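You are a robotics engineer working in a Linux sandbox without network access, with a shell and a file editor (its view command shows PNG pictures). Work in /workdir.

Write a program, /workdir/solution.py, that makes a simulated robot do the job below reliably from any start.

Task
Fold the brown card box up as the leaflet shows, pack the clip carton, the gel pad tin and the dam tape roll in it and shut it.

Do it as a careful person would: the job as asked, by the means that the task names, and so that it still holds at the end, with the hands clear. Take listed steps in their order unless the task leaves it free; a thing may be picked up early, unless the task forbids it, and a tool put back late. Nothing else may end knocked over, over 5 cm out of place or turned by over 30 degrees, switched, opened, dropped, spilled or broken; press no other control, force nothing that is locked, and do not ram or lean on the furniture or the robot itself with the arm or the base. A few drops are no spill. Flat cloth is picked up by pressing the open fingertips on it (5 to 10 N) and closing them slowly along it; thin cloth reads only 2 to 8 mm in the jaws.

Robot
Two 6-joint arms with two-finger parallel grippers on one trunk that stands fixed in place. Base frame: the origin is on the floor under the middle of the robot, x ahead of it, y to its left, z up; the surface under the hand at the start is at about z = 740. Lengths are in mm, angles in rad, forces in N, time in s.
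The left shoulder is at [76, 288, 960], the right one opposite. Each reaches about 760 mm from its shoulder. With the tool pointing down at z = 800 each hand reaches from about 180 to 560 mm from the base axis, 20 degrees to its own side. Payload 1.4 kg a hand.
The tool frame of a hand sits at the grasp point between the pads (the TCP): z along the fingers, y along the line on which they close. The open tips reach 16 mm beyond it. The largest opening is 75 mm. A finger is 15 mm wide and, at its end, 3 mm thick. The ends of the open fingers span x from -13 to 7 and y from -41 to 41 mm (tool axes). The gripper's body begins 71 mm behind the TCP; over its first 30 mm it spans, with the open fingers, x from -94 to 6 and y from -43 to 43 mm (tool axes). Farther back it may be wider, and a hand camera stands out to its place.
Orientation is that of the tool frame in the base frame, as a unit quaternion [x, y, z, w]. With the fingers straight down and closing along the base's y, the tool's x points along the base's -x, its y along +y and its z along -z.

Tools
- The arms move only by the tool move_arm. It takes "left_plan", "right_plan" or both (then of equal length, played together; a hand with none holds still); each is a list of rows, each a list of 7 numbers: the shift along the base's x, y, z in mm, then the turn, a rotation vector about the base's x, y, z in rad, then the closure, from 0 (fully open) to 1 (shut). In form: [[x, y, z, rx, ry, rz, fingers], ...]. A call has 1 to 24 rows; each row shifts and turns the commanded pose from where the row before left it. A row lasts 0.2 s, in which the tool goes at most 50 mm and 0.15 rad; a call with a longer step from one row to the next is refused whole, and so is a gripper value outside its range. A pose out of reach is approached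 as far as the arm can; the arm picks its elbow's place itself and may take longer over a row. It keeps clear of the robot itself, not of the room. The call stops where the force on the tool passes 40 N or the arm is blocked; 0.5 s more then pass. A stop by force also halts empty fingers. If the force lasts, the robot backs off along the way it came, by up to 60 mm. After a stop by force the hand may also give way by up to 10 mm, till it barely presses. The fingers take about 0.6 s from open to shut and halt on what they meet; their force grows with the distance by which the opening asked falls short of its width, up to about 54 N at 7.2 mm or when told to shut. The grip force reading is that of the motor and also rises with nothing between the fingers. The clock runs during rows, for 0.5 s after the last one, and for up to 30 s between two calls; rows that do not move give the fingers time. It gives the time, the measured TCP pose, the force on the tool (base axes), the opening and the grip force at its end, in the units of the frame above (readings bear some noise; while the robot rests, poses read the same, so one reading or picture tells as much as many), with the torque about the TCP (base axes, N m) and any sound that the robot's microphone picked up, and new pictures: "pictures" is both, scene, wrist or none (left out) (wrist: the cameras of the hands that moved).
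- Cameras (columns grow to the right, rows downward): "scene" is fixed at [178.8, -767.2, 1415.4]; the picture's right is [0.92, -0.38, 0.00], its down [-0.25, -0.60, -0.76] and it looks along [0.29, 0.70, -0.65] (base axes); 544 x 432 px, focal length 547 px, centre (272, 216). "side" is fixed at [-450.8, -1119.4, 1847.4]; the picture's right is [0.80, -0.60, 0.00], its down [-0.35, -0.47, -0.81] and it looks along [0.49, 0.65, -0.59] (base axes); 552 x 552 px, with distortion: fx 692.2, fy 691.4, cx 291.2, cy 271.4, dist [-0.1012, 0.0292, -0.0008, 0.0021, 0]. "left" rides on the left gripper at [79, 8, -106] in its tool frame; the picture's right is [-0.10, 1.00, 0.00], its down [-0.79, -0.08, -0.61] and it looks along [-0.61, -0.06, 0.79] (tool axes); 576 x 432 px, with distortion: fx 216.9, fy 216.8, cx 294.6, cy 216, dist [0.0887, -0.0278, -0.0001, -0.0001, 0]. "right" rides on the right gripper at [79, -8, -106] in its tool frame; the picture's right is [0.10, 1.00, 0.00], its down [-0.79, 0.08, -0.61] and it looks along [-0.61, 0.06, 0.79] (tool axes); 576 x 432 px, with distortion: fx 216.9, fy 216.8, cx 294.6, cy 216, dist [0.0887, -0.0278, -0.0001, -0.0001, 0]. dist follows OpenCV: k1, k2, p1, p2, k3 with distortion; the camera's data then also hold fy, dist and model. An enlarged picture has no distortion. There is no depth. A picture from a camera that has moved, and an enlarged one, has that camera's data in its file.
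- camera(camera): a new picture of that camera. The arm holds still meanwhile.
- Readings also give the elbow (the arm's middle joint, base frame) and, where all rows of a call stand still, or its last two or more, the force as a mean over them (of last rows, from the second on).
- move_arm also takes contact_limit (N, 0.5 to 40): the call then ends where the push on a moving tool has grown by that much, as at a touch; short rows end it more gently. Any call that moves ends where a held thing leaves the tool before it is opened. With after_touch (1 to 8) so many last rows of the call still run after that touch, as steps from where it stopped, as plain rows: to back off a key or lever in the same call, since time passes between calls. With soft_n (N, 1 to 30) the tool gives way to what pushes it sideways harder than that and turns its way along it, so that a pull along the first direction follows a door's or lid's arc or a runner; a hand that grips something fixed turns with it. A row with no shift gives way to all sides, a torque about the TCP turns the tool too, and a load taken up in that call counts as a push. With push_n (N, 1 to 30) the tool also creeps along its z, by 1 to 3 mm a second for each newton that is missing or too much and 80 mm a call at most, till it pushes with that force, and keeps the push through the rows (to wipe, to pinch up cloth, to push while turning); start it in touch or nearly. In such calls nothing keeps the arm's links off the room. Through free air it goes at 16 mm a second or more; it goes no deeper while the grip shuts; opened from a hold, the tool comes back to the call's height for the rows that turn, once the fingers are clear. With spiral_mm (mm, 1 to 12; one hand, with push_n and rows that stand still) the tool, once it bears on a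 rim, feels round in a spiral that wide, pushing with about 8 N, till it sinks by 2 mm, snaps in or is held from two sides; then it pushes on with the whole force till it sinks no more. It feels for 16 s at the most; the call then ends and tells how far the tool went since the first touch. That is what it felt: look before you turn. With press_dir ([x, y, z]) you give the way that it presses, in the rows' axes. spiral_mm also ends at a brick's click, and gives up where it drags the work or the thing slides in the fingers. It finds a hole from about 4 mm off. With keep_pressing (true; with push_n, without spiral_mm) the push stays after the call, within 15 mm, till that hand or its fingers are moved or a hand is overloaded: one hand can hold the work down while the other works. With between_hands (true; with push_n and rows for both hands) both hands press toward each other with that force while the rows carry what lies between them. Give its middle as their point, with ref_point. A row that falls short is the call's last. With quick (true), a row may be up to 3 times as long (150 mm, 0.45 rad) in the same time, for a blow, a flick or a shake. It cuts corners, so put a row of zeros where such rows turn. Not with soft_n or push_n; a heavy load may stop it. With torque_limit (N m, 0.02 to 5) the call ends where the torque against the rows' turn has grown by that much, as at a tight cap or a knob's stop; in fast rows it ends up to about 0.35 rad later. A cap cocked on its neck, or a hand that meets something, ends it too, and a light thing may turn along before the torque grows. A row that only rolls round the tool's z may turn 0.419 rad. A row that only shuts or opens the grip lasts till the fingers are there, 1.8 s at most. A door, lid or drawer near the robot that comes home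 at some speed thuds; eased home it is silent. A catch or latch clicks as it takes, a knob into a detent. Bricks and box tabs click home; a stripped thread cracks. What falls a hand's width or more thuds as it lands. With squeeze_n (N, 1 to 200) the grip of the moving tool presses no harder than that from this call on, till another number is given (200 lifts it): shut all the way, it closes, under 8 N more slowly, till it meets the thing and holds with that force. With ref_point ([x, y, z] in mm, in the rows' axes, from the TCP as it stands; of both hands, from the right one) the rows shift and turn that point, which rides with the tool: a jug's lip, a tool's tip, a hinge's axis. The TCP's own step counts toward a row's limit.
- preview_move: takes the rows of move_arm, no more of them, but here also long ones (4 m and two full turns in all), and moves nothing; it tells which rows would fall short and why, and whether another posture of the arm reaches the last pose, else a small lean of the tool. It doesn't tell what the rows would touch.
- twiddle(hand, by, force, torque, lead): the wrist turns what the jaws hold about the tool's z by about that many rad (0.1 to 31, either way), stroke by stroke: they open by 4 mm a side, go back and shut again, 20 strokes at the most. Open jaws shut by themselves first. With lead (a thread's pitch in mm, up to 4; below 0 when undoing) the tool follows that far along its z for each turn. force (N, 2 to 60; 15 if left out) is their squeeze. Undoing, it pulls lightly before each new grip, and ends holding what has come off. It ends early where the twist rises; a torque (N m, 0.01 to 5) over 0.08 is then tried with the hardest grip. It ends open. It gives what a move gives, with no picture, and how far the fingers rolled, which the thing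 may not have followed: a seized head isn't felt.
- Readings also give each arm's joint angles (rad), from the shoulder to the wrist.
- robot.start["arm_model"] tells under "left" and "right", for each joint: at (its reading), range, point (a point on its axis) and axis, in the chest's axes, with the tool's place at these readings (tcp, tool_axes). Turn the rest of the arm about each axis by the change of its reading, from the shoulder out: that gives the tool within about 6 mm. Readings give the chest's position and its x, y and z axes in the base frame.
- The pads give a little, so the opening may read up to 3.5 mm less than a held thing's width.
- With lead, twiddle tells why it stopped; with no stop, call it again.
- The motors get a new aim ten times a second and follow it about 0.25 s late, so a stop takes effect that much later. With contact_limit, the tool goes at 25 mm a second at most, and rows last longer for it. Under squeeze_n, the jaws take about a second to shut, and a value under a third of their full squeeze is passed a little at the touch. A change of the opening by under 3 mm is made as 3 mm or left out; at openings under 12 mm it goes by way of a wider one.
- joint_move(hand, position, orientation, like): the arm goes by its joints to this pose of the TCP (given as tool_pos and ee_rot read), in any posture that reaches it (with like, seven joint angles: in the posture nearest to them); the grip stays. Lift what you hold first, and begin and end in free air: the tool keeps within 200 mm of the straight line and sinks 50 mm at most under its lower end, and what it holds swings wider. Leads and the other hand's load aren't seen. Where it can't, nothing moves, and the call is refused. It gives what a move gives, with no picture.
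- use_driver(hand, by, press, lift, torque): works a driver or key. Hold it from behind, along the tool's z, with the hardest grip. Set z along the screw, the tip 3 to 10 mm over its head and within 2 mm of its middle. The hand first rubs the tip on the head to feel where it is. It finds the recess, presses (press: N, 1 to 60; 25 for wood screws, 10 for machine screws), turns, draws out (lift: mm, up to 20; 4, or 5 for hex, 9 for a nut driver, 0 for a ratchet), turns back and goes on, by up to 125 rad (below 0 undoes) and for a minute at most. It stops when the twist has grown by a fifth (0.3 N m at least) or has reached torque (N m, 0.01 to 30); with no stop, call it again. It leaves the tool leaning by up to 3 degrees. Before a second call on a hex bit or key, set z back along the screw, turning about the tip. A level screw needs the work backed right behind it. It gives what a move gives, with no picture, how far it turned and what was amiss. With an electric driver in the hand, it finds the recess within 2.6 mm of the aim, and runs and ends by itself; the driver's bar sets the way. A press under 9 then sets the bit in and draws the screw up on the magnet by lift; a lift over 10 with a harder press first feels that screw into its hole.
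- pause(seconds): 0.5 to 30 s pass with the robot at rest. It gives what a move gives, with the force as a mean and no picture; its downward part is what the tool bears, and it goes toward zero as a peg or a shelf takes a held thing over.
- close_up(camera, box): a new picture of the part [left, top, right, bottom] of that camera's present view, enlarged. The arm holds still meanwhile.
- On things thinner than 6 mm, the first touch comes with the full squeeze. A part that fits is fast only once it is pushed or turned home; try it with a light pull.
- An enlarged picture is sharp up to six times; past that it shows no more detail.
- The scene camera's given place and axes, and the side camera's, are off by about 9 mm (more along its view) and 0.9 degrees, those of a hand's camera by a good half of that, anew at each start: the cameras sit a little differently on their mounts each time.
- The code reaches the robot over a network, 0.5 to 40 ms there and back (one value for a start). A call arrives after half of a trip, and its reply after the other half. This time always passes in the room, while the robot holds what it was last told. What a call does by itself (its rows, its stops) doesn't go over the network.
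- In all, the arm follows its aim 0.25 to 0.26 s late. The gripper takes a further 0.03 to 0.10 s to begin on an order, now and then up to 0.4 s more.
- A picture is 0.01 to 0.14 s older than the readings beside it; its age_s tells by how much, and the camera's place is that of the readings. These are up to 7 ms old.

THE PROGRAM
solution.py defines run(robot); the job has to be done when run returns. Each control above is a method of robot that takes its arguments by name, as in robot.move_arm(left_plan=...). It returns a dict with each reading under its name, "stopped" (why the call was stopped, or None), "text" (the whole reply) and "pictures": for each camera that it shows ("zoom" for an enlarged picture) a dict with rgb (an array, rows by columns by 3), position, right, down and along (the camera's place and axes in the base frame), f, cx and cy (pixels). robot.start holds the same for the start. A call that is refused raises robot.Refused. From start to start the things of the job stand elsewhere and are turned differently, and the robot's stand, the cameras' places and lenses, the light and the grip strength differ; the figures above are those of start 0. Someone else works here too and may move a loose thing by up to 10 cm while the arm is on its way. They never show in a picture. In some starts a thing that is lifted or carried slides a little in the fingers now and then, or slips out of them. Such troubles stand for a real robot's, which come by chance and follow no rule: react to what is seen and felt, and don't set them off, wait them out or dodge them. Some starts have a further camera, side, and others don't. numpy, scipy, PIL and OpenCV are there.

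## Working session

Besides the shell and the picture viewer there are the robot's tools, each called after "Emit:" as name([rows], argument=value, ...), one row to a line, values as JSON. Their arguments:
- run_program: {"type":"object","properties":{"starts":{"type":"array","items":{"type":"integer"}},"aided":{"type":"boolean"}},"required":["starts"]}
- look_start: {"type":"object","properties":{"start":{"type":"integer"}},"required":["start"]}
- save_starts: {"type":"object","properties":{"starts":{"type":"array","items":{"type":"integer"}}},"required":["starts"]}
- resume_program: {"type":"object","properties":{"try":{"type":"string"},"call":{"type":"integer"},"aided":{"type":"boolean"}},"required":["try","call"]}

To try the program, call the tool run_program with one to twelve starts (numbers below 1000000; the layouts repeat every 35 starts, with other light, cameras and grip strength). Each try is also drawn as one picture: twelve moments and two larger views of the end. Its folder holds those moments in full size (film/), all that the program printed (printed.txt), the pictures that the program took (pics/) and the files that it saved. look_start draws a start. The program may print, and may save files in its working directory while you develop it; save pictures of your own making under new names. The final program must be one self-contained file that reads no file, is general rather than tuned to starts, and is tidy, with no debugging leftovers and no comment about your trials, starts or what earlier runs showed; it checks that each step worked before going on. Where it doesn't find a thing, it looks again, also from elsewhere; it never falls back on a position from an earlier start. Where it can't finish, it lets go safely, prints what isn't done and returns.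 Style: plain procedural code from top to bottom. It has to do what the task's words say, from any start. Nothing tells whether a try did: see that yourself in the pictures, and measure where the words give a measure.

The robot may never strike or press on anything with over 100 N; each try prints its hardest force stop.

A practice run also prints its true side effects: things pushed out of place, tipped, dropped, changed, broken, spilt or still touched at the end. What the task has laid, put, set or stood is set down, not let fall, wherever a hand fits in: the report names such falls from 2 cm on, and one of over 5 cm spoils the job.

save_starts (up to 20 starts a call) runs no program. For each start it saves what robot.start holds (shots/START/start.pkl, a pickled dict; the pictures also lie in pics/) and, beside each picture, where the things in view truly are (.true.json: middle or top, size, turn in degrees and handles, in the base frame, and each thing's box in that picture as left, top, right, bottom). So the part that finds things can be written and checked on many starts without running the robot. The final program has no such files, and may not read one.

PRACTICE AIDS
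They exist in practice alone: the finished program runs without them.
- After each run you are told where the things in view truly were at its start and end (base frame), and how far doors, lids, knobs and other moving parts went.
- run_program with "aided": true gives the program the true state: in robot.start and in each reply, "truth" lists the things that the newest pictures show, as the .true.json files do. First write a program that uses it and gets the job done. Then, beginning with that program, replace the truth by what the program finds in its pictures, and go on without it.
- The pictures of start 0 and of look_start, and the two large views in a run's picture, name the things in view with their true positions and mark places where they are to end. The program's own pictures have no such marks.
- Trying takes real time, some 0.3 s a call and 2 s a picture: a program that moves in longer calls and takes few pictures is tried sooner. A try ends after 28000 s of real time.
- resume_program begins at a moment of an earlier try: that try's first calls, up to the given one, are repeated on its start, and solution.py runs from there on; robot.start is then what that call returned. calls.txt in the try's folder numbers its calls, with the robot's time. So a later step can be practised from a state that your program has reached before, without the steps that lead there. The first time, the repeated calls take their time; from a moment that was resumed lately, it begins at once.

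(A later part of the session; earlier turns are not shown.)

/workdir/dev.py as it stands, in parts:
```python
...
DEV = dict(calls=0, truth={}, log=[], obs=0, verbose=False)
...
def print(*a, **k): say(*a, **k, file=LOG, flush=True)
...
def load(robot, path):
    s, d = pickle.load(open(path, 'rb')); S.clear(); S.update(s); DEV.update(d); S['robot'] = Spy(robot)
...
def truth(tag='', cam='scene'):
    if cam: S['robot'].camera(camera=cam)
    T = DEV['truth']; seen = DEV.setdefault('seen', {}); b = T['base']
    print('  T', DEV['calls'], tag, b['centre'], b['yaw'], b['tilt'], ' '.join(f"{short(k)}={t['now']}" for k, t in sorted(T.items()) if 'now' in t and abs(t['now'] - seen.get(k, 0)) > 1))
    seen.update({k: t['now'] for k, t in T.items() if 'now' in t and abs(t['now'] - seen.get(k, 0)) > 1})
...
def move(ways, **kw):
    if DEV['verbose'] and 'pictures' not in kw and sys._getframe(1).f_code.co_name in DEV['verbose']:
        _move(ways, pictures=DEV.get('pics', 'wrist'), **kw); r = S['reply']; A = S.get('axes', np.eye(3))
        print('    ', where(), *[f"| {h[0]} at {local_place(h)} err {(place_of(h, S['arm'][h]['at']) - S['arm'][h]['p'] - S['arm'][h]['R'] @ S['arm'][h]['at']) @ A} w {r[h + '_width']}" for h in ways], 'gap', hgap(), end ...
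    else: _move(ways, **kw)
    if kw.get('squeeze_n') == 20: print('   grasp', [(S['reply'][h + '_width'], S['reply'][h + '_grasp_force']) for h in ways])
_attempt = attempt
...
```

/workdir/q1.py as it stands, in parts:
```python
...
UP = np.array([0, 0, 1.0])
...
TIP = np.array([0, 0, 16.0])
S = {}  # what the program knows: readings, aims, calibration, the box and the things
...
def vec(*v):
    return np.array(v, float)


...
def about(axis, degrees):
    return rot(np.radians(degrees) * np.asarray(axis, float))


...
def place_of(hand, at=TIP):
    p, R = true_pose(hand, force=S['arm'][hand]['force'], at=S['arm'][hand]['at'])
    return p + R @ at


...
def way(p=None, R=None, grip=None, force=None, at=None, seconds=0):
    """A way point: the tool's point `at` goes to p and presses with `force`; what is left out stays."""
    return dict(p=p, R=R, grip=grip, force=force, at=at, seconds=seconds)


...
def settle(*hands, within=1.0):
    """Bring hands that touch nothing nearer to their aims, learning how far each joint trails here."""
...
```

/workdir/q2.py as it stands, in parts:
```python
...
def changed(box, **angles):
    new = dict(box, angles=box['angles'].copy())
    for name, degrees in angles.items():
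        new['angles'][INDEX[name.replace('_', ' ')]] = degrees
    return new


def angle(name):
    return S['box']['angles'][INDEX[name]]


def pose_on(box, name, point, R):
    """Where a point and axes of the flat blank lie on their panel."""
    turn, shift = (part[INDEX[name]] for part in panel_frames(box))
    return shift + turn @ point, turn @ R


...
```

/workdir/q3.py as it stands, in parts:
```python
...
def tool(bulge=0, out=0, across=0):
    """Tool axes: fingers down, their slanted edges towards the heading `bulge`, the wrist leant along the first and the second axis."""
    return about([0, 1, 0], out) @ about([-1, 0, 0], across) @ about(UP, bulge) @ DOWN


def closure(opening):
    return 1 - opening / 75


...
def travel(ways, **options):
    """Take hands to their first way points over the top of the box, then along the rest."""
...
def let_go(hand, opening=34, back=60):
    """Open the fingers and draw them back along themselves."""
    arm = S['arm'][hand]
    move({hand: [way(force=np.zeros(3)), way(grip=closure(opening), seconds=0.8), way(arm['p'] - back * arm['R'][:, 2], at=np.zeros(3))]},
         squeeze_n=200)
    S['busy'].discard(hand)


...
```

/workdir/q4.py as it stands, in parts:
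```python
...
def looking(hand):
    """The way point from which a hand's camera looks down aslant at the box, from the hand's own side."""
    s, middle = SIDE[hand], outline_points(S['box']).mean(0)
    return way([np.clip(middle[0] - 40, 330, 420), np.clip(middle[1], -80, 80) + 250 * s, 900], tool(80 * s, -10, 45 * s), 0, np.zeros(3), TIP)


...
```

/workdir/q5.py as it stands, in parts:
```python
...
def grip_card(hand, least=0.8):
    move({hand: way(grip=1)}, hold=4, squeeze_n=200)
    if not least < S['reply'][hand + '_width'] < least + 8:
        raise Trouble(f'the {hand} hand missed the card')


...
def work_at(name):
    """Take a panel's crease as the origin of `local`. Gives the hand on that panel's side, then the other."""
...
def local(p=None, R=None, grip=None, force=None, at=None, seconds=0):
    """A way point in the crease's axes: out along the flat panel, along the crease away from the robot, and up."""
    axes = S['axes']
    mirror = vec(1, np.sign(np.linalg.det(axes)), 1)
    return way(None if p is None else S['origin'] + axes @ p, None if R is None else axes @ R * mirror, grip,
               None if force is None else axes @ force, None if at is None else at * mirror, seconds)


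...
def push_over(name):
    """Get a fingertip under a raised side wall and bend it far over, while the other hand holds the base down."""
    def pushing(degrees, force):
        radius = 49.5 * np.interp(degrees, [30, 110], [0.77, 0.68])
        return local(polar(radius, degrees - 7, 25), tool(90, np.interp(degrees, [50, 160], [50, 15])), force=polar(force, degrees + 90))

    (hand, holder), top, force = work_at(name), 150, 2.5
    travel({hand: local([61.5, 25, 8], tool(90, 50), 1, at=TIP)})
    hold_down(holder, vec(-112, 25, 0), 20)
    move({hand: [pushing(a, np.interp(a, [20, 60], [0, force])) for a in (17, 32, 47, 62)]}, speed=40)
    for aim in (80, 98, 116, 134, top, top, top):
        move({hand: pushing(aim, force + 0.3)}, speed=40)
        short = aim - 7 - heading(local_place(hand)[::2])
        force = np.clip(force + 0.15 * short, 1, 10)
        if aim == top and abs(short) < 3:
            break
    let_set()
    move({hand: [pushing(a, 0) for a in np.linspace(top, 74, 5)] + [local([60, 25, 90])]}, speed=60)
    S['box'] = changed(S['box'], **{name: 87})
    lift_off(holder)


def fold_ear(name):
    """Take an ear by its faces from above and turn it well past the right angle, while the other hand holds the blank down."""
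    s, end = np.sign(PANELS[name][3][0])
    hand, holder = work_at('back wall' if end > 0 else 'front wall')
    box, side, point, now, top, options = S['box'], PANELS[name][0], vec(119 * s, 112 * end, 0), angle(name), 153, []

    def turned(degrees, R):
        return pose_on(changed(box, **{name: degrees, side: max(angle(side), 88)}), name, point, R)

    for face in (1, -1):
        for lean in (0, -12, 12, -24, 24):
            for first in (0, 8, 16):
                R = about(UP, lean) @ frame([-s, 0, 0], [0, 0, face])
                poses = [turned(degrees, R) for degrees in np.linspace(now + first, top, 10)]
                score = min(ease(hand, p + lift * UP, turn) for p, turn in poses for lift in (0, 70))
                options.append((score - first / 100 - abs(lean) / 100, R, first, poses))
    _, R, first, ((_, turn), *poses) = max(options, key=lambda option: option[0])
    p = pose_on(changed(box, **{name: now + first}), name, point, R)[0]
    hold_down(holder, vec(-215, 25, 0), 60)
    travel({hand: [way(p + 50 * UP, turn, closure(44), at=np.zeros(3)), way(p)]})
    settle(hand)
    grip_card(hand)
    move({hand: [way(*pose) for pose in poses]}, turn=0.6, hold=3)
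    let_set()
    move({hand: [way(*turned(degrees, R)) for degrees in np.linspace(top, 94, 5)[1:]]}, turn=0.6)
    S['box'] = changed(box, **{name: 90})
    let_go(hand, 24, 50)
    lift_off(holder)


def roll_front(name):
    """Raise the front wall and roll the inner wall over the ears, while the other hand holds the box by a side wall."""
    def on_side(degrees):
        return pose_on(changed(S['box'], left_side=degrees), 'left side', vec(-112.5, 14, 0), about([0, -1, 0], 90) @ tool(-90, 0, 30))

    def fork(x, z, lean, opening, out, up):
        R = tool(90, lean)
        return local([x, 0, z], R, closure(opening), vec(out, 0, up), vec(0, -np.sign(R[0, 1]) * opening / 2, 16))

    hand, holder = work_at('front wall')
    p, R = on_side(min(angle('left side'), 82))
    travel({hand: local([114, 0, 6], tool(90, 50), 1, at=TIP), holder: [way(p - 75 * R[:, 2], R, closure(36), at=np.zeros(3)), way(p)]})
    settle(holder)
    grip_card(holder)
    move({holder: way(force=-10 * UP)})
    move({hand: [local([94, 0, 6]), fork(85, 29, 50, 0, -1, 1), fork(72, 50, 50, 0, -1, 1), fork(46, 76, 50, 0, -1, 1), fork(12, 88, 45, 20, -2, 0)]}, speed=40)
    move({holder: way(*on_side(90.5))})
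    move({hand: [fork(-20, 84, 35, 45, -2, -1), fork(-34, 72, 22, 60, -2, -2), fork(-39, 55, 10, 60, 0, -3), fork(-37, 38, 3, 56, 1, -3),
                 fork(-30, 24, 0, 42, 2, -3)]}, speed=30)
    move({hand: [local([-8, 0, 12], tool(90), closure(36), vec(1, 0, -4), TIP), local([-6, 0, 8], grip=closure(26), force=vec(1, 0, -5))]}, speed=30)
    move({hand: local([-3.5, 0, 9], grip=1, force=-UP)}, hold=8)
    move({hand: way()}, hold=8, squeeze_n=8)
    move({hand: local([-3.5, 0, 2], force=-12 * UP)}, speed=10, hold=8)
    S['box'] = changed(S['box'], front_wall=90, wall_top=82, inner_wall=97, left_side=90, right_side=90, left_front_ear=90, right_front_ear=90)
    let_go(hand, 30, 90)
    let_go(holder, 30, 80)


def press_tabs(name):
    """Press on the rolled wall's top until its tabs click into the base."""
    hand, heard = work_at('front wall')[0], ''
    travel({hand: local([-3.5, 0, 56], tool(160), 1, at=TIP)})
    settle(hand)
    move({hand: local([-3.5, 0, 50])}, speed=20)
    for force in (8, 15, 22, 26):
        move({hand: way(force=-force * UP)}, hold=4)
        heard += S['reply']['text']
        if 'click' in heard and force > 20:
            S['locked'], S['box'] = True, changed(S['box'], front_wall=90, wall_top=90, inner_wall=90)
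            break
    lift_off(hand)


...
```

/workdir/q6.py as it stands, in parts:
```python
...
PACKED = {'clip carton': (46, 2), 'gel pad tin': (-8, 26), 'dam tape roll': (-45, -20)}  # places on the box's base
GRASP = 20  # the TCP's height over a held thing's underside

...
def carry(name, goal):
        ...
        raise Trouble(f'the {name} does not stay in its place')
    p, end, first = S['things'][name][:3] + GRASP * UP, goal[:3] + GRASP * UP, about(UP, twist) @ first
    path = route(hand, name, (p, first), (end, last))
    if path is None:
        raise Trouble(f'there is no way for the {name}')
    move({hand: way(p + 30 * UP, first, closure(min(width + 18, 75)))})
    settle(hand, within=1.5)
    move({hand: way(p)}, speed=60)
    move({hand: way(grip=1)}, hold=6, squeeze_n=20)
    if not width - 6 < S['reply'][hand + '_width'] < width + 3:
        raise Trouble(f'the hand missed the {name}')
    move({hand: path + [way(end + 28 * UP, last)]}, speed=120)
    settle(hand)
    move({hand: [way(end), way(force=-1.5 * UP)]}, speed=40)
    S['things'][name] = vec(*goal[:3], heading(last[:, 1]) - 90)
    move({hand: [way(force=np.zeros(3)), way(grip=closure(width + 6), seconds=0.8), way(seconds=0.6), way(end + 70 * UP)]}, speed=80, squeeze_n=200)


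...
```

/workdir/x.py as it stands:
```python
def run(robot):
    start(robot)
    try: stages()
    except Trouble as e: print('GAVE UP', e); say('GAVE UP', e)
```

View /workdir/pics/s.png

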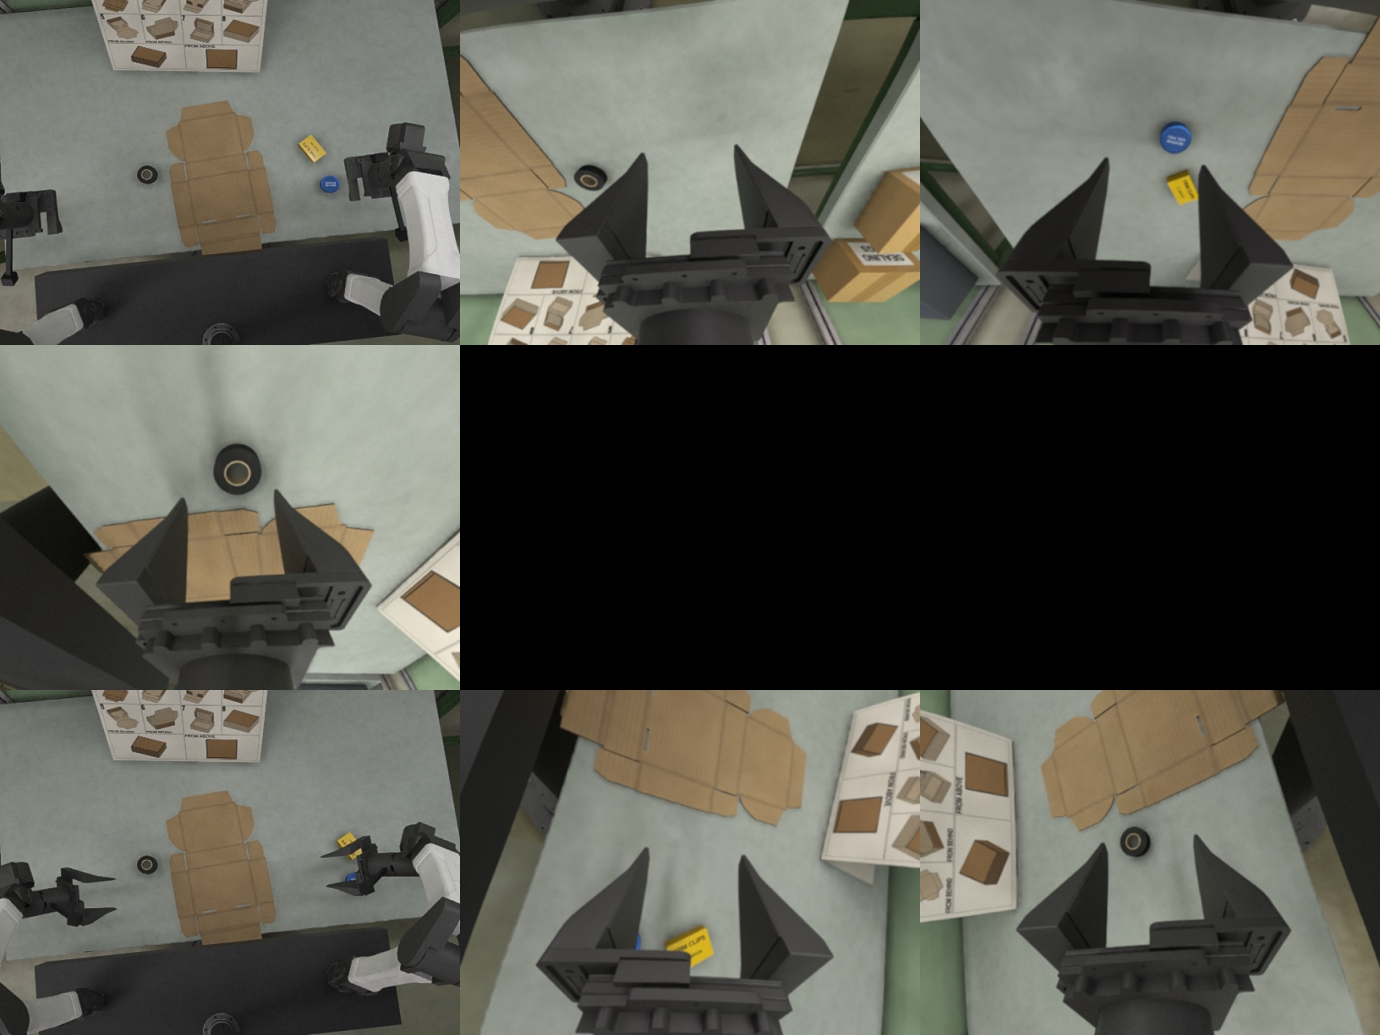

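```bash
cd /workdir; sed -i 's/tool(80 \* s, -10, 45 \* s)/tool(80 * s, -10, 57 * s)/' q4.py; python dry.py [12] | cut -c1-200;  ./mk.sh q1.py q2.py q3.py q4.py q5.py q6.py dev.py aid.py x.py
```

```text
== layout 12
['set_aside', 'set_aside', 'set_aside', 'slide_bla'] {'cli': array([ 405., -410.,  740.,   30.]), 'gel': array([ 300., -410.,  740., -105.]), 'dam': array([405., 350., 740., -90.])}
!! roll_front(inner wall) 1030 roll_front ['r m=0.75 x=251 c=99'] gap=12 [array([358., -60., 782.])]
!! roll_front(inner wall) 1032 roll_front ['r m=0.76 x=251 c=99'] gap=13 [array([358., -63., 766.])]
!! raise_back(back wall) 1065 raise_back ['r m=0.56 x=251 c=99'] gap=6 [array([358., 105., 894.])]
!! hold_front([ 440. -150.    5.]) 884 hold_front travel ['r m=0.04 x=190 c=19'] gap=182 [array([352.,   5., 878.])]
!! shut_lid(lid) 1131 shut_lid travel ['r m=0.48 x=173 c=20', 'l m=0.07 x=173 c=40'] gap=265 [array([462., -73., 810.]), array([441., 224., 803.])]
```

Emit:
run_program(starts=[12,8], aided=true)

```text
start 12: the program ran to its end; ended at 969 s after 393 calls; force stops 1, the hardest at 40 N; side effects: none; picture: runs/064_start12/film.png
truly, at the start (base frame, mm): brown card box middle [316.0, -39.0, 741.0], turned -86.0 degrees; clip carton middle [433.0, -305.0, 750.0], turned 31.0 degrees; brown card box inside top [318.0, -39.0, 743.0], turned -86.0 degrees; gel pad tin middle [323.0, -341.0, 749.0], turned -97.0 degrees; dam tape roll middle [405.0, 160.0, 749.0], turned -166.0 degrees; brown card box left side middle [308.0, 72.0, 741.0], turned to 0.0 degrees (shut 90.0, open 0.0); brown card box left front ear middle [214.0, 65.0, 741.0], turned to -0.0 degrees (shut 90.0, open 0.0); brown card box front wall middle [223.0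, -46.0, 741.0], turned to -0.0 degrees (shut 90.0, open 0.0); brown card box wall top middle [195.0, -48.0, 741.0], turned to -0.0 degrees (shut 90.0, open 0.0); brown card box inner wall middle [168.0, -50.0, 741.0], turned to -0.0 degrees (shut 90.0, open 0.0); brown card box left back ear middle [401.0, 78.0, 741.0], turned to 0.0 degrees (shut 90.0, open 0.0); brown card box back wall middle [410.0, -33.0, 741.0], turned to -0.0 degrees (shut 90.0, open 0.0); brown card box right side middle [324.0, -150.0, 741.0], turned to 0.0 degrees (shut 90.0, open 0.0); brown card box right front ear middle [229.0, -157.0, 741.0], turned to -0.0 degrees (shut 90.0, open 0.0); brown card box left lid wing middle [494.0, 74.0, 741.0], turned to 0.0 degrees (shut 90.0, open 0.0); brown card box right back ear middle [417.0, -143.0, 741.0], turned to 0.0 degrees (shut 90.0, open 0.0)
truly, at the end (base frame, mm): brown card box middle [359.0, -2.0, 742.0], turned 2.0 degrees; clip carton middle [403.0, -409.0, 750.0], turned 30.0 degrees; brown card box inside top [359.0, 0.0, 743.0], turned 2.0 degrees; gel pad tin middle [296.0, -407.0, 749.0], turned -97.0 degrees; dam tape roll middle [401.0, 348.0, 749.0], turned -165.0 degrees; brown card box inner wall middle [362.0, -115.0, 779.0], turned to 71.9 degrees (shut 90.0, open 0.0); brown card box lid flap middle [352.0, 264.0, 742.0], turned to 0.2 degrees (shut 90.0, open 0.0); brown card box wall top middle [362.0, -121.0, 755.0], turned to 27.5 degrees (shut 90.0, open 0.0); brown card box front wall middle [361.0, -95.0, 747.0], turned to 12.9 degrees (shut 90.0, open 0.0); brown card box left front ear middle [301.0, -69.0, 769.0], turned to 90.4 degrees (shut 90.0, open 0.0); brown card box lid middle [354.0, 180.0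, 742.0], turned to -0.1 degrees (shut 90.0, open 0.0); brown card box left lid wing middle [254.0, 181.0, 742.0], turned to 0.7 degrees (shut 90.0, open 0.0); brown card box right front ear middle [423.0, -69.0, 771.0], turned to 83.9 degrees (shut 90.0, open 0.0); brown card box right lid wing middle [454.0, 186.0, 742.0], turned to 0.4 degrees (shut 90.0, open 0.0); brown card box left side middle [270.0, -4.0, 766.0], turned to 83.9 degrees (shut 90.0, open 0.0); brown card box back wall middle [356.0, 92.0, 742.0], turned to 0.1 degrees (shut 90.0, open 0.0)
truly, parts that move: brown card box left side turns from 90 (shut) to 0 (open) degrees: 0 at the start, 0 to 140.6 on the way, 83.9 at the end; brown card box left front ear turns from 90 (shut) to 0 (open) degrees: -0 at the start, -12.5 to 154.1 on the way, 90.4 at the end; brown card box front wall turns from 90 (shut) to 0 (open) degrees: -0 at the start, -12.4 to 90.6 on the way, 12.9 at the end; brown card box wall top turns from 90 (shut) to 0 (open) degrees: -0 at the start, -1 to 59.7 on the way, 27.5 at the end; brown card box inner wall turns from 90 (shut) to 0 (open) degrees: -0 at the start, -0 to 134.7 on the way, 71.9 at the end; brown card box left back ear turns from 90 (shut) to 0 (open) degrees: 0 at the start, -12.5 to 152.4 on the way, 89.8 at the end; brown card box back wall turns from 90 (shut) to 0 (open) degrees: -0 at the start, -11.4 to 3.5 on the way, 0.1 at the end; brown card box right side turns from 90 (shut) to 0 (open) degrees: 0 at the start, 0 to 141 on the way, 79.3 at the end
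GAVE UP the inner wall is not folded

start 8: the program ran to its end; ended at 959 s after 387 calls; force stops 0; side effects: none; picture: runs/064_start8/film.png
truly, at the start (base frame, mm): brown card box middle [404.0, 41.0, 741.0], turned -71.0 degrees; clip carton middle [456.0, -155.0, 750.0], turned -144.0 degrees; brown card box inside top [405.0, 42.0, 743.0], turned -71.0 degrees; gel pad tin middle [574.0, -188.0, 749.0], turned -108.0 degrees; dam tape roll middle [463.0, 340.0, 749.0], turned 59.0 degrees; brown card box right front ear middle [350.0, -95.0, 741.0], turned to -0.0 degrees (shut 90.0, open 0.0); brown card box left front ear middle [278.0, 115.0, 741.0], turned to -0.0 degrees (shut 90.0, open 0.0); brown card box left side middle [367.0, 146.0, 741.0], turned to -0.0 degrees (shut 90.0, open 0.0); brown card box inner wall middle [263.0, -7.0, 741.0], turned to 0.0 degrees (shut 90.0, open 0.0); brown card box wall top middle [289.0, 2.0, 741.0], turned to -0.0 degrees (shut 90.0, open 0.0); brown card box front wall middle [315.0, 11.0, 741.0], turned to -0.0 degrees (shut 90.0, open 0.0); brown card box right side middle [440.0, -64.0, 741.0], turned to -0.0 degrees (shut 90.0, open 0.0); brown card box left back ear middle [456.0, 177.0, 741.0], turned to 0.0 degrees (shut 90.0, open 0.0); brown card box back wall middle [492.0, 72.0, 741.0], turned to -0.0 degrees (shut 90.0, open 0.0); brown card box right back ear middle [528.0, -33.0, 741.0], turned to 0.0 degrees (shut 90.0, open 0.0); brown card box left lid wing middle [546.0, 197.0, 741.0], turned to 0.0 degrees (shut 90.0, open 0.0)
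truly, at the end (base frame, mm): brown card box middle [370.0, 0.0, 742.0], turned 0.0 degrees; clip carton middle [404.0, -412.0, 750.0], turned -150.0 degrees; brown card box inside top [370.0, 2.0, 743.0], turned 0.0 degrees; gel pad tin middle [509.0, -414.0, 749.0], turned -138.0 degrees; dam tape roll middle [463.0, 340.0, 749.0], turned 59.0 degrees; brown card box inner wall middle [371.0, -113.0, 780.0], turned to 69.0 degrees (shut 90.0, open 0.0); brown card box lid flap middle [368.0, 267.0, 742.0], turned to 0.4 degrees (shut 90.0, open 0.0); brown card box wall top middle [371.0, -119.0, 755.0], turned to 28.3 degrees (shut 90.0, open 0.0); brown card box left front ear middle [310.0, -66.0, 769.0], turned to 89.6 degrees (shut 90.0, open 0.0); brown card box front wall middle [371.0, -93.0, 747.0], turned to 12.9 degrees (shut 90.0, open 0.0); brown card box lid middle [369.0, 183.0, 742.0], turned to -0.1 degrees (shut 90.0, open 0.0); brown card box left lid wing middle [268.0, 185.0, 742.0], turned to 0.8 degrees (shut 90.0, open 0.0); brown card box right front ear middle [433.0, -68.0, 771.0], turned to 83.3 degrees (shut 90.0, open 0.0); brown card box right lid wing middle [469.0, 186.0, 742.0], turned to 0.4 degrees (shut 90.0, open 0.0); brown card box left side middle [281.0, 0.0, 766.0], turned to 83.5 degrees (shut 90.0, open 0.0); brown card box back wall middle [369.0, 94.0, 742.0], turned to 0.0 degrees (shut 90.0, open 0.0)
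truly, parts that move: brown card box right front ear turns from 90 (shut) to 0 (open) degrees: -0 at the start, -11.1 to 149.4 on the way, 83.3 at the end; brown card box left front ear turns from 90 (shut) to 0 (open) degrees: -0 at the start, -11.4 to 153.2 on the way, 89.6 at the end; brown card box left side turns from 90 (shut) to 0 (open) degrees: -0 at the start, -0 to 140.1 on the way, 83.5 at the end; brown card box inner wall turns from 90 (shut) to 0 (open) degrees: 0 at the start, 0 to 130.8 on the way, 69 at the end; brown card box wall top turns from 90 (shut) to 0 (open) degrees: -0 at the start, -4.1 to 62.5 on the way, 28.3 at the end; brown card box front wall turns from 90 (shut) to 0 (open) degrees: -0 at the start, -14.6 to 90.4 on the way, 12.9 at the end; brown card box right side turns from 90 (shut) to 0 (open) degrees: -0 at the start, -0 to 139.9 on the way, 79.5 at the end; brown card box left back ear turns from 90 (shut) to 0 (open) degrees: 0 at the start, -11.4 to 152.2 on the way, 89.6 at the end
GAVE UP the inner wall is not folded
```

```bash
cd /workdir; for r in runs/064*; do echo == $r; cut -c1-170 $r/log.txt; done
```

```text
== runs/064_start12
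off [2.  0.2 0. ] -0.28 scene [15.7  1.8  6.6] [-0.5  0.4 -0.8]
edge 176 box [array([318. , -39. , -86.2])]
   thing clip carton [ 435.  -304.8  739.5   31. ] expected None 0
   thing gel pad tin [ 325.  -340.8  739.5  -97. ] expected None 0
   thing dam tape roll [ 407.   160.2  740.  -166. ] expected None 0
> 20 set_aside clip carton
   grasp [(44.0, 16.6)]
  T 35  [316.0, -39.0, 741.0] -86.0 0 
   thing clip carton [ 405.  -408.8  739.5   30. ] expected [ 405. -410.  740.   30.] 0
> 36 set_aside gel pad tin
   grasp [(49.7, 17.9)]
  T 54  [316.0, -39.0, 741.0] -86.0 0 
   thing gel pad tin [ 298.  -406.8  739.5  -97. ] expected [ 300. -410.  740. -120.] 0
> 55 set_aside dam tape roll
   grasp [(48.1, 15.7)]
  T 71  [316.0, -39.0, 741.0] -86.0 0 
   thing dam tape roll [ 403.   348.2  740.  -165. ] expected [405. 350. 740. -90.] 0
> 72 slide_blank [320.   0. -90.]
  T 84  [317.0, -3.0, 742.0] -87.0 0 
off [1.8 0.4 0. ] -0.38 scene [15.4  4.1  6.6] [-0.6  0.4 -0.7]
CHECKPOINT start call 98 t 263.7 real 290
> 98 pry_up left side
  T 113  [318.0, -2.0, 742.0] -87.0 0 ls=16.7
> 113 push_over left side
  T 133  [318.0, -2.0, 741.0] -87.0 0 ls=83.3
> 133 pry_up right side
  T 147  [319.0, -2.0, 741.0] -87.0 0 rs=19.5
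> 147 push_over right side
  T 167  [320.0, -3.0, 741.0] -87.0 0 rs=83.5
CHECKPOINT sides call 167 t 420.1 real 448
> 167 shift_by_side [358.   0.   0.]
  T 176  [353.0, 2.0, 741.0] 0.0 0 
> 176 fold_ear left back ear
  T 196  [352.0, 2.0, 742.0] 0.0 0 lbe=90.3
> 196 fold_ear right back ear
  T 216  [350.0, 2.0, 742.0] 1.0 0 rbe=83.2 rs=81.8
> 216 fold_ear right back ear
  T 235  [351.0, 2.0, 742.0] 2.0 0 rbe=89.8 rs=83.4
> 235 fold_ear left front ear
  T 255  [351.0, 2.0, 742.0] 1.0 0 lfe=91.3
> 255 fold_ear right front ear
  T 276  [348.0, 2.0, 742.0] -1.0 0 rfe=81.0 rs=80.2
> 276 fold_ear right front ear
  T 295  [348.0, 1.0, 742.0] -1.0 0 fw=1.1 rfe=89.9 rs=83.4
CHECKPOINT ears call 295 t 750.1 real 836
> 295 pry_up inner wall
  T 308  [349.0, 1.0, 742.0] -1.0 0 fw=-0.5 iw=14.1
> 308 roll_front inner wall
  T 330  [345.0, 3.0, 741.0] 0.0 0 fw=52.0 iw=73.6 lfe=89.6 wt=32.7
> 330 shift_by_side [365.   0.   0.]
  T 340  [363.0, -2.0, 742.0] 1.0 0 fw=47.9
> 340 roll_front inner wall
   STOP 342 roll_front:1024 stopped in row 8 (left hand): the force on the tool passed its limit at 40 N (the readings are from after the stop); the commanded pose is now
Trying again: a move was cut short (stopped in row 8 (left hand): the force on the tool passed its limit at 40 N (the readings are from after the stop); the commanded pos
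  T 351  [363.0, -2.0, 742.0] 1.0 0 
> 351 roll_front inner wall
  T 373  [361.0, -3.0, 742.0] 1.0 0 fw=17.0 iw=79.7 rfe=85.1 rs=79.1
> 373 roll_front inner wall
  T 393  [359.0, -2.0, 742.0] 2.0 0 fw=12.9 iw=71.9 rfe=83.9 wt=27.5
GAVE UP the inner wall is not folded
== runs/064_start8
off [-1.3  1.2  0. ] 0.27 scene [ 7.1 11.7 -4.7] [-0.2  0.3 -0.4]
edge 220 box [array([402.5,  42.6, -70.8])]
   thing clip carton [ 454.7 -153.8  739.5 -144. ] expected None 0
   thing gel pad tin [ 572.7 -186.8  739.5 -108. ] expected None 0
   thing dam tape roll [461.7 341.2 740.   59. ] expected None 0
> 19 set_aside clip carton
   grasp [(44.2, 16.3)]
  T 37  [404.0, 41.0, 741.0] -71.0 0 
   thing clip carton [ 402.7 -410.8  739.5 -150. ] expected [ 405. -410.  740.   30.] 0
> 38 set_aside gel pad tin
   grasp [(49.7, 16.0)]
  T 60  [404.0, 41.0, 741.0] -71.0 0 
   thing gel pad tin [ 507.7 -412.8  739.5 -138. ] expected [ 510. -410.  740.   90.] 0
> 61 slide_blank [320.   0. -90.]
  T 73  [321.0, -1.0, 741.0] -86.0 0 
off [-1.4  1.1  0. ] 0.28 scene [ 8.4 15.1 -4.5] [-0.4  0.4 -0.5]
CHECKPOINT start call 87 t 235.7 real 251
> 87 pry_up left side
  T 100  [321.0, 1.0, 742.0] -86.0 0 ls=19.5
> 100 push_over left side
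  T 120  [321.0, 1.0, 742.0] -86.0 0 ls=83.0
> 120 pry_up right side
  T 135  [322.0, 0.0, 742.0] -86.0 0 rs=15.7
> 135 push_over right side
  T 155  [323.0, -1.0, 741.0] -86.0 0 rs=82.8
CHECKPOINT sides call 155 t 390.5 real 410
> 155 shift_by_side [358.   0.   0.]
  T 164  [356.0, 1.0, 742.0] -1.0 0 
> 164 fold_ear left back ear
  T 183  [355.0, 1.0, 742.0] -1.0 0 lbe=90.1
> 183 fold_ear right back ear
  T 202  [349.0, 1.0, 742.0] 2.0 0 rbe=81.7 rs=79.6
> 202 fold_ear right back ear
  T 220  [349.0, 1.0, 742.0] 2.0 0 rbe=89.9 rs=81.6
> 220 fold_ear left front ear
  T 237  [349.0, 1.0, 742.0] 1.0 0 lfe=90.7
> 237 fold_ear right front ear
  T 258  [349.0, 1.0, 742.0] 1.0 0 rfe=83.9 rs=83.3
> 258 fold_ear right front ear
  T 277  [349.0, 0.0, 742.0] 1.0 0 rfe=89.1
CHECKPOINT ears call 277 t 711.5 real 784
> 277 pry_up inner wall
  T 289  [349.0, -1.0, 742.0] 1.0 0 iw=14.5 wt=-1.1
> 289 roll_front inner wall
  T 311  [349.0, 29.0, 741.0] 2.0 0 fw=49.8 wt=1.3
> 311 shift_by_side [365.   0.   0.]
  T 321  [369.0, 0.0, 742.0] 1.0 0 
> 321 roll_front inner wall
  T 343  [370.0, 0.0, 741.0] 1.0 0 fw=52.0 iw=69.2 lfe=89.6 wt=34.9
> 343 roll_front inner wall
  T 365  [370.0, 0.0, 741.0] 0.0 0 fw=16.9 iw=78.0 rfe=85.3 rs=79.3
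> 365 roll_front inner wall
  T 387  [370.0, 0.0, 742.0] 0.0 0 fw=12.9 iw=69.0 rfe=83.3 wt=28.3
GAVE UP the inner wall is not folded
```

```bash
cd /workdir; cat runs/048_start12/printed.txt | cut -c1-200; cat runs/046_start12/printed.txt | cut -c1-200 | tail -32; cat > x.py <<'E'
def run(robot):
    load(robot,'/workdir/runs/064_start12/ck_308.pkl'); DEV['verbose']=['roll_front']
    roll_front('inner wall'); truth()
E
./mk.sh q1.py q2.py q3.py q4.py q5.py q6.py dev.py aid.py x.py
```

```text
   down | r at [-12.   -0.5   4.8] err [-6.  -0.5 -3.2] F [-2.2 -0.2  5.2] w 26.5 gap 15
  T  [358.0, 8.0, 741.0] 2.0 0 fw=88.8 iw=61.6 wt=97.3
   pinch | r at [-4.4 -0.2  6.3] err [-0.9 -0.2 -2.7] F [-1.5  0.8 -2.1] w 8.4 gap 19
  T  [359.0, 7.0, 742.0] 2.0 0 fw=90.0 iw=109.5 rs=88.3 wt=70.7
CHECKPOINT pinched call 191 t 427.2
   25 | r at [-4.1  0.2  6.4] err [-0.6  0.2 -2.6] F [-2.2  2.6 -1.8] w 8.6 gap 20
25.4
  T  [359.0, 7.0, 742.0] 2.0 0 
   14 | r at [-4.2 -0.1  6.4] err [-0.7 -0.1 -2.6] F [-2.2  0.7 -1.5] w 8.9 gap 19
14.0
  T  [359.0, 7.0, 742.0] 2.0 0 
   8 | r at [-4.   0.3  6.4] err [-0.5  0.3 -2.6] F [-3.5  3.  -1.4] w 9.2 gap 19
7.2
  T  [359.0, 7.0, 742.0] 2.0 0 
   5 | r at [-4.   0.3  6.4] err [-0.5  0.3 -2.6] F [-3.2  1.8 -2.2] w 9.2 gap 19
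7.0
  T  [359.0, 7.0, 742.0] 2.0 0 
   drag | r at [-3.7 -0.4  0.1] err [-0.2 -0.4 -1.9] F [ 1.2 -0.7 11.8] w 9.2 gap 21
  T  [359.0, 6.0, 741.0] 2.0 0 iw=100.8 wt=79.6
  T free [359.0, 6.0, 741.0] 2.0 0 fw=89.5 iw=99.8 lbe=82.4 lfe=89.6 ls=90.7 lid=1.0? rbe=78.6 rfe=89.6 rs=88.7 wt=79.2
  T held [358.0, 6.0, 742.0] 1.0 0 iw=6.6 lbe=82.5 lfe=82.9 ls=81.6 lid=1.0? rbe=78.6 rfe=83.0 rs=82.5
CHECKPOINT under call 167 t 405.8
   (85, 29) | r at [88.9  0.7 29.5] err [3.9 0.7 0.5] F [ 5.9  4.7 -2.5] w 0.0 gap 168
  T  [358.0, 10.0, 741.0] 3.0 0 fw=7.0 iw=17.6 lbe=82.5 lfe=82.9 ls=81.5 lid=1.0? rbe=78.6 rfe=83.0 rs=82.5 wt=7.8
   (72, 50) | r at [73.5 -1.7 48.4] err [ 1.5 -1.7 -1.6] F [ 3.6  5.  -4.2] w 0.0 gap 151
  T  [358.0, 10.0, 742.0] 3.0 0 fw=18.7 iw=20.8 wt=10.8
   (46, 76) | r at [45.7 -1.4 75.2] err [-0.3 -1.4 -0.8] F [ 2.3  3.6 -3.4] w 0.0 gap 125
  T  [358.0, 10.0, 742.0] 3.0 0 fw=45.4 iw=18.1 wt=9.0
   (12, 88) | r at [ 8.4  1.3 91.1] err [-3.6  1.3  3.1] F [ 2.1 -1.1 -3.7] w 20.0 gap 94
  T  [358.0, 10.0, 742.0] 3.0 0 fw=72.2 iw=17.1 lfe=88.8 ls=90.7 rfe=85.9 rs=81.4 wt=7.9
   (-20, 84) | r at [-23.2  -2.9  89.6] err [-3.2 -2.9  5.6] F [ 2.6 -5.9  1.5] w 45.1 gap 75
  T  [358.0, 10.0, 741.0] 3.0 0 fw=90.5 iw=18.1 lfe=90.0 rfe=91.0 wt=9.0
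   (-34, 72) | r at [-41.2  -2.6  79.4] err [-7.2 -2.6  7.4] F [ 4.3 -6.3  3.4] w 59.9 gap 66
  T  [358.0, 10.0, 741.0] 3.0 0 iw=26.1 rfe=93.0 wt=26.7
   (-39, 55) | r at [-49.9  -1.9  61.4] err [-10.9  -1.9   6.4] F [ 3.1 -6.6  4.4] w 60.2 gap 34
  T  [358.0, 10.0, 741.0] 3.0 0 iw=27.4 rfe=96.8 wt=49.9
   (-37, 38) | r at [-45.2  -1.8  41.4] err [-8.2 -1.8  3.4] F [ 2.1 -5.6  4.4] w 57.2 gap 17
  T  [358.0, 10.0, 741.0] 3.0 0 fw=85.2 iw=28.9 rfe=89.1 rs=87.4 wt=78.8
   (-30, 24) | r at [-36.6  -1.5  29.2] err [-6.6 -1.5  5.2] F [ 2.1 -5.4  5. ] w 42.1 gap 10
  T  [358.0, 9.0, 741.0] 2.0 0 fw=86.3 iw=38.7 rs=89.7 wt=88.3
CHECKPOINT rolled call 186 t 422.2
   down | r at [-10.1  -0.4  24.7] err [-6.6 -0.4  6.7] F [-3.1  0.6  7. ] w 20.5 gap 15
  T  [359.0, 8.0, 741.0] 2.0 0 fw=89.9 iw=55.5 wt=98.0
   pinch | r at [-8.8 -0.3 24.3] err [-5.3 -0.3  6.3] F [-1.8  0.5  7.2] w 16.7 gap 16
  T  [359.0, 8.0, 741.0] 2.0 0 fw=89.0 iw=65.1 wt=94.6
  T free [359.0, 8.0, 741.0] 2.0 0 fw=50.4 iw=33.2 lbe=82.5 lfe=87.8 ls=90.7 lid=1.0? rbe=78.6 rfe=83.3 rs=82.6 wt=52.8
  T front [362.0, 7.0, 741.0] 2.0 0 fw=50.0 iw=33.2 lbe=82.5 lfe=83.3 ls=82.8? rbe=78.6 rfe=83.2? rs=82.5? wt=52.8
CHECKPOINT front call 197 t 434.8
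```

Emit:
resume_program(try="064_start12", call=308, aided=true)

```text
start 12: the program crashed; ended at 811 s after 13 calls; force stops 0; side effects: kit box front is still touched; kit box roll is still touched; kit box left side is still touched; kit box inner is still touched; picture: runs/065_start12/film.png
truly, at the start (base frame, mm): brown card box middle [316.0, -39.0, 741.0], turned -86.0 degrees; clip carton middle [433.0, -305.0, 750.0], turned 31.0 degrees; brown card box inside top [318.0, -39.0, 743.0], turned -86.0 degrees; gel pad tin middle [323.0, -341.0, 749.0], turned -97.0 degrees; dam tape roll middle [405.0, 160.0, 749.0], turned -166.0 degrees; brown card box left side middle [308.0, 72.0, 741.0], turned to 0.0 degrees (shut 90.0, open 0.0); brown card box left front ear middle [214.0, 65.0, 741.0], turned to -0.0 degrees (shut 90.0, open 0.0); brown card box front wall middle [223.0, -46.0, 741.0], turned to -0.0 degrees (shut 90.0, open 0.0); brown card box wall top middle [195.0, -48.0, 741.0], turned to -0.0 degrees (shut 90.0, open 0.0); brown card box inner wall middle [168.0, -50.0, 741.0], turned to -0.0 degrees (shut 90.0, open 0.0); brown card box left back ear middle [401.0, 78.0, 741.0], turned to 0.0 degrees (shut 90.0, open 0.0); brown card box back wall middle [410.0, -33.0, 741.0], turned to -0.0 degrees (shut 90.0, open 0.0); brown card box right side middle [324.0, -150.0, 741.0], turned to 0.0 degrees (shut 90.0, open 0.0); brown card box right front ear middle [229.0, -157.0, 741.0], turned to -0.0 degrees (shut 90.0, open 0.0); brown card box left lid wing middle [494.0, 74.0, 741.0], turned to 0.0 degrees (shut 90.0, open 0.0); brown card box right back ear middle [417.0, -143.0, 741.0], turned to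 0.0 degrees (shut 90.0, open 0.0)
truly, at the end (base frame, mm): brown card box middle [349.0, 3.0, 742.0], turned 0.0 degrees; clip carton middle [403.0, -409.0, 750.0], turned 30.0 degrees; brown card box inside top [349.0, 5.0, 743.0], turned 0.0 degrees; gel pad tin middle [296.0, -407.0, 749.0], turned -97.0 degrees; dam tape roll middle [401.0, 348.0, 749.0], turned -165.0 degrees; brown card box wall top middle [349.0, -66.0, 794.0], turned to -2.8 degrees (shut 90.0, open 0.0); brown card box left side middle [263.0, 3.0, 766.0], turned to 90.6 degrees (shut 90.0, open 0.0); brown card box front wall middle [349.0, -66.0, 766.0], turned to 90.4 degrees (shut 90.0, open 0.0); brown card box inner wall middle [349.0, -64.0, 822.0], turned to 7.7 degrees (shut 90.0, open 0.0); brown card box left front ear middle [292.0, -62.0, 766.0], turned to 91.3 degrees (shut 90.0, open 0.0); brown card box left back ear middle [290.0, 69.0, 766.0], turned to 89.8 degrees (shut 90.0, open 0.0); brown card box right front ear middle [409.0, -62.0, 769.0], turned to 89.9 degrees (shut 90.0, open 0.0); brown card box right side middle [438.0, 3.0, 767.0], turned to 83.9 degrees (shut 90.0, open 0.0); brown card box back wall middle [349.0, 97.0, 742.0], turned to 0.1 degrees (shut 90.0, open 0.0); brown card box right back ear middle [410.0, 69.0, 769.0], turned to 89.3 degrees (shut 90.0, open 0.0); brown card box left lid wing middle [248.0, 188.0, 742.0], turned to 0.3 degrees (shut 90.0, open 0.0)
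truly, parts that move: brown card box left side turns from 90 (shut) to 0 (open) degrees: 0 at the start, 0 to 140.6 on the way, 90.6 at the end; brown card box left front ear turns from 90 (shut) to 0 (open) degrees: -0 at the start, -12.5 to 154.1 on the way, 91.3 at the end; brown card box front wall turns from 90 (shut) to 0 (open) degrees: -0 at the start, -12.4 to 90.4 on the way, 90.4 at the end; brown card box wall top turns from 90 (shut) to 0 (open) degrees: -0 at the start, -2.8 to 8.8 on the way, -2.8 at the end; brown card box inner wall turns from 90 (shut) to 0 (open) degrees: -0 at the start, -0 to 38.6 on the way, 7.7 at the end; brown card box left back ear turns from 90 (shut) to 0 (open) degrees: 0 at the start, -12.5 to 152.4 on the way, 89.8 at the end; brown card box back wall turns from 90 (shut) to 0 (open) degrees: -0 at the start, -11.4 to 3.5 on the way, 0.1 at the end; brown card box right side turns from 90 (shut) to 0 (open) degrees: 0 at the start, 0 to 141 on the way, 83.9 at the end
Traceback (most recent call last):
  File "solution.py", line 1493, in run
    roll_front('inner wall'); truth()
    ~~~~~~~~~~^^^^^^^^^^^^^^
  File "solution.py", line 1033, in roll_front
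    move({hand: local([-3.5, 0, 9], grip=1, force=-UP)}, hold=8)
    ~~~~^^^^^^^^^^^^^^^^^^^^^^^^^^^^^^^^^^^^^^^^^^^^^^^^^^^^^^^^
  File "solution.py", line 1458, in move
    _move(ways, pictures=DEV.get('pics', 'wrist'), **kw); r = S['reply']; A = S.get('axes', np.eye(3))
    ~~~~~^^^^^^^^^^^^^^^^^^^^^^^^^^^^^^^^^^^^^^^^^^^^^^^
  File "solution.py", line 249, in move
    raise Trouble(f'a move was cut short ({reply["stopped"] or "out of reach"})')
<run_path>.Trouble: a move was cut short (stopped in row 5 (right hand): the held thing left the tool; the commanded pose is now the measured one)
```

```bash
cd /workdir; cut -c1-200 runs/065*/log.txt
```

```text
     roll_front:1027 | l at [-84.1 -89.4  25. ] err [-1.1  0.7 -0.8] w 1.9 gap 195  T 316  [346.0, 2.0, 742.0] -1.0 0 ls=81.9
     roll_front:1028 | r at [ 8.1  3.5 90.4] err [-3.9  3.5  2.4] w 19.7 gap 104  T 317  [347.0, 3.0, 741.0] 0.0 0 fw=69.5 iw=29.8 wt=8.2
     roll_front:1029 | l at [-83.9 -85.6  25. ] err [-0.9  0.7 -1. ] w 1.9 gap 94  T 318  [347.0, 3.0, 742.0] 0.0 0 ls=90.7
     roll_front:1030 | r at [-9.7 -6.7 16.1] err [20.3 -6.7 -7.9] w 42.1 gap 23  T 319  [347.0, 3.0, 741.0] 0.0 0 fw=60.6 iw=21.6 wt=2.9
     roll_front:1032 | r at [21.  -6.5 11.8] err [27.  -6.5  3.8] w 32.9 gap 31  T 320  [347.0, 3.0, 741.0] 0.0 0 fw=50.6 iw=31.5 wt=8.8
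   STOP 321 roll_front:1033 stopped in row 5 (right hand): the held thing left the tool; the commanded pose is now the measured one []
```

```bash
cd /workdir; python - <<'E'
s=open('q5.py').read()
a=s.index('def roll_front('); b=s.index('def press_tabs(')
s=s[:a]+'''def follow(hand, point, most, speed=40):
    """Go to a way point against a springy load, and raise or lower the push by what the hand falls short of it."""
    move({hand: point}, speed=speed)
    arm = S['arm'][hand]
    force = arm['force'] + vec(0.08, 0.22, 0.35) * (point['p'] - place_of(hand, arm['at']))
    return S['axes'].T @ force * min(1, most / np.linalg.norm(force))


def roll_front(name):
    """Raise the front wall and roll the inner wall over the ears, while the other hand holds the box by a side wall."""
    def on_side(degrees):
        return pose_on(changed(S['box'], left_side=degrees), 'left side', vec(-112.5, 14, 0), about([0, -1, 0], 90) @ tool(-90, 0, 30))

    def fork(x, z, lean, opening, force):
        R = tool(90, lean)
        return local([x, 0, z], R, closure(opening), force, vec(0, -np.sign(R[0, 1]) * opening / 2, 16))

    hand, holder = work_at('front wall')
    p, R = on_side(min(angle('left side'), 82))
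    travel({hand: local([114, 0, 6], tool(90, 50), 1, at=TIP), holder: [way(p - 75 * R[:, 2], R, closure(36), at=np.zeros(3)), way(p)]})
    settle(holder)
    grip_card(holder)
    move({holder: way(force=-10 * UP)})
    move({hand: [local([94, 0, 6]), fork(83, 28, 50, 0, vec(-1, 0, 1)), fork(66, 46, 50, 0, vec(-1, 0, 1)), fork(40, 62, 50, 0, vec(-1.5, 0, 1))]}, speed=40)
    force = follow(hand, fork(18, 67, 45, 14, vec(-2, 0, 0)), 8)
    move({holder: way(*on_side(90.5))})
    for x, z, lean, opening, more in ((0, 69, 38, 30, (-2, 0)), (-14, 68, 30, 42, (-2, -2)), (-21, 62, 20, 46, (1, -3)), (-25, 52, 10, 44, (3, -1)),
                                      (-28, 39, 3, 40, (2, 1)), (-27, 27, 0, 35, (1, 1)), (-21, 16, 0, 26, (0, 0))):
        force = follow(hand, fork(x, z, lean, opening, force + [more[0], 0, more[1]]), 12)
    move({hand: local([-5, 0, 9], tool(90), closure(20), vec(0, 0, -4), TIP)}, speed=30)
    move({hand: local([-3.5, 0, 9], grip=1, force=-UP)}, hold=8)
    move({hand: way()}, hold=8, squeeze_n=8)
    move({hand: local([-3.5, 0, 2], force=-12 * UP)}, speed=10, hold=8)
    S['box'] = changed(S['box'], front_wall=90, wall_top=82, inner_wall=97, left_side=90, right_side=90, left_front_ear=90, right_front_ear=90)
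    let_go(hand, 30, 90)
    let_go(holder, 30, 80)


'''+s[b:]
s=s.replace("work_at(name), 150, 2.5","work_at(name), 146, 2.5").replace("(80, 98, 116, 134, top, top, top)","(80, 98, 116, 132, top, top)").replace("**{name: 87})","**{name: 83})")
s=s.replace("angle(name), 153, []","angle(name), 153 if s < 0 else 163, []")
open('q5.py','w').write(s)
s=open('dev.py').read()
s=s.replace("""for h in ways], 'gap'""","""for h in ways], 'F', S['arm'][list(ways)[0]]['force'] @ A, 'gap'""")
open('dev.py','w').write(s)
s=open('q6.py').read()
s=s.replace("squeeze_n=20)\n    if not width - 6 <","squeeze_n=SQUEEZE)\n    if not width - 8 <").replace("GRASP = 20 ","SQUEEZE = 14\nGRASP = 20 ")
open('q6.py','w').write(s)
E
sed -i "s/kw.get('squeeze_n') == 20/kw.get('squeeze_n') == SQUEEZE/" dev.py; sed -i "s/{20:sys/{14:sys/" dry.py
cat > x.py <<'E'
def run(robot):
    load(robot,'/workdir/runs/064_start12/ck_308.pkl'); DEV['verbose']=['roll_front','follow']
    try: roll_front('inner wall'); truth()
    except Trouble as e: print(e)
E
./mk.sh q1.py q2.py q3.py q4.py q5.py q6.py dev.py aid.py x.py
```

```text
(no output)
```

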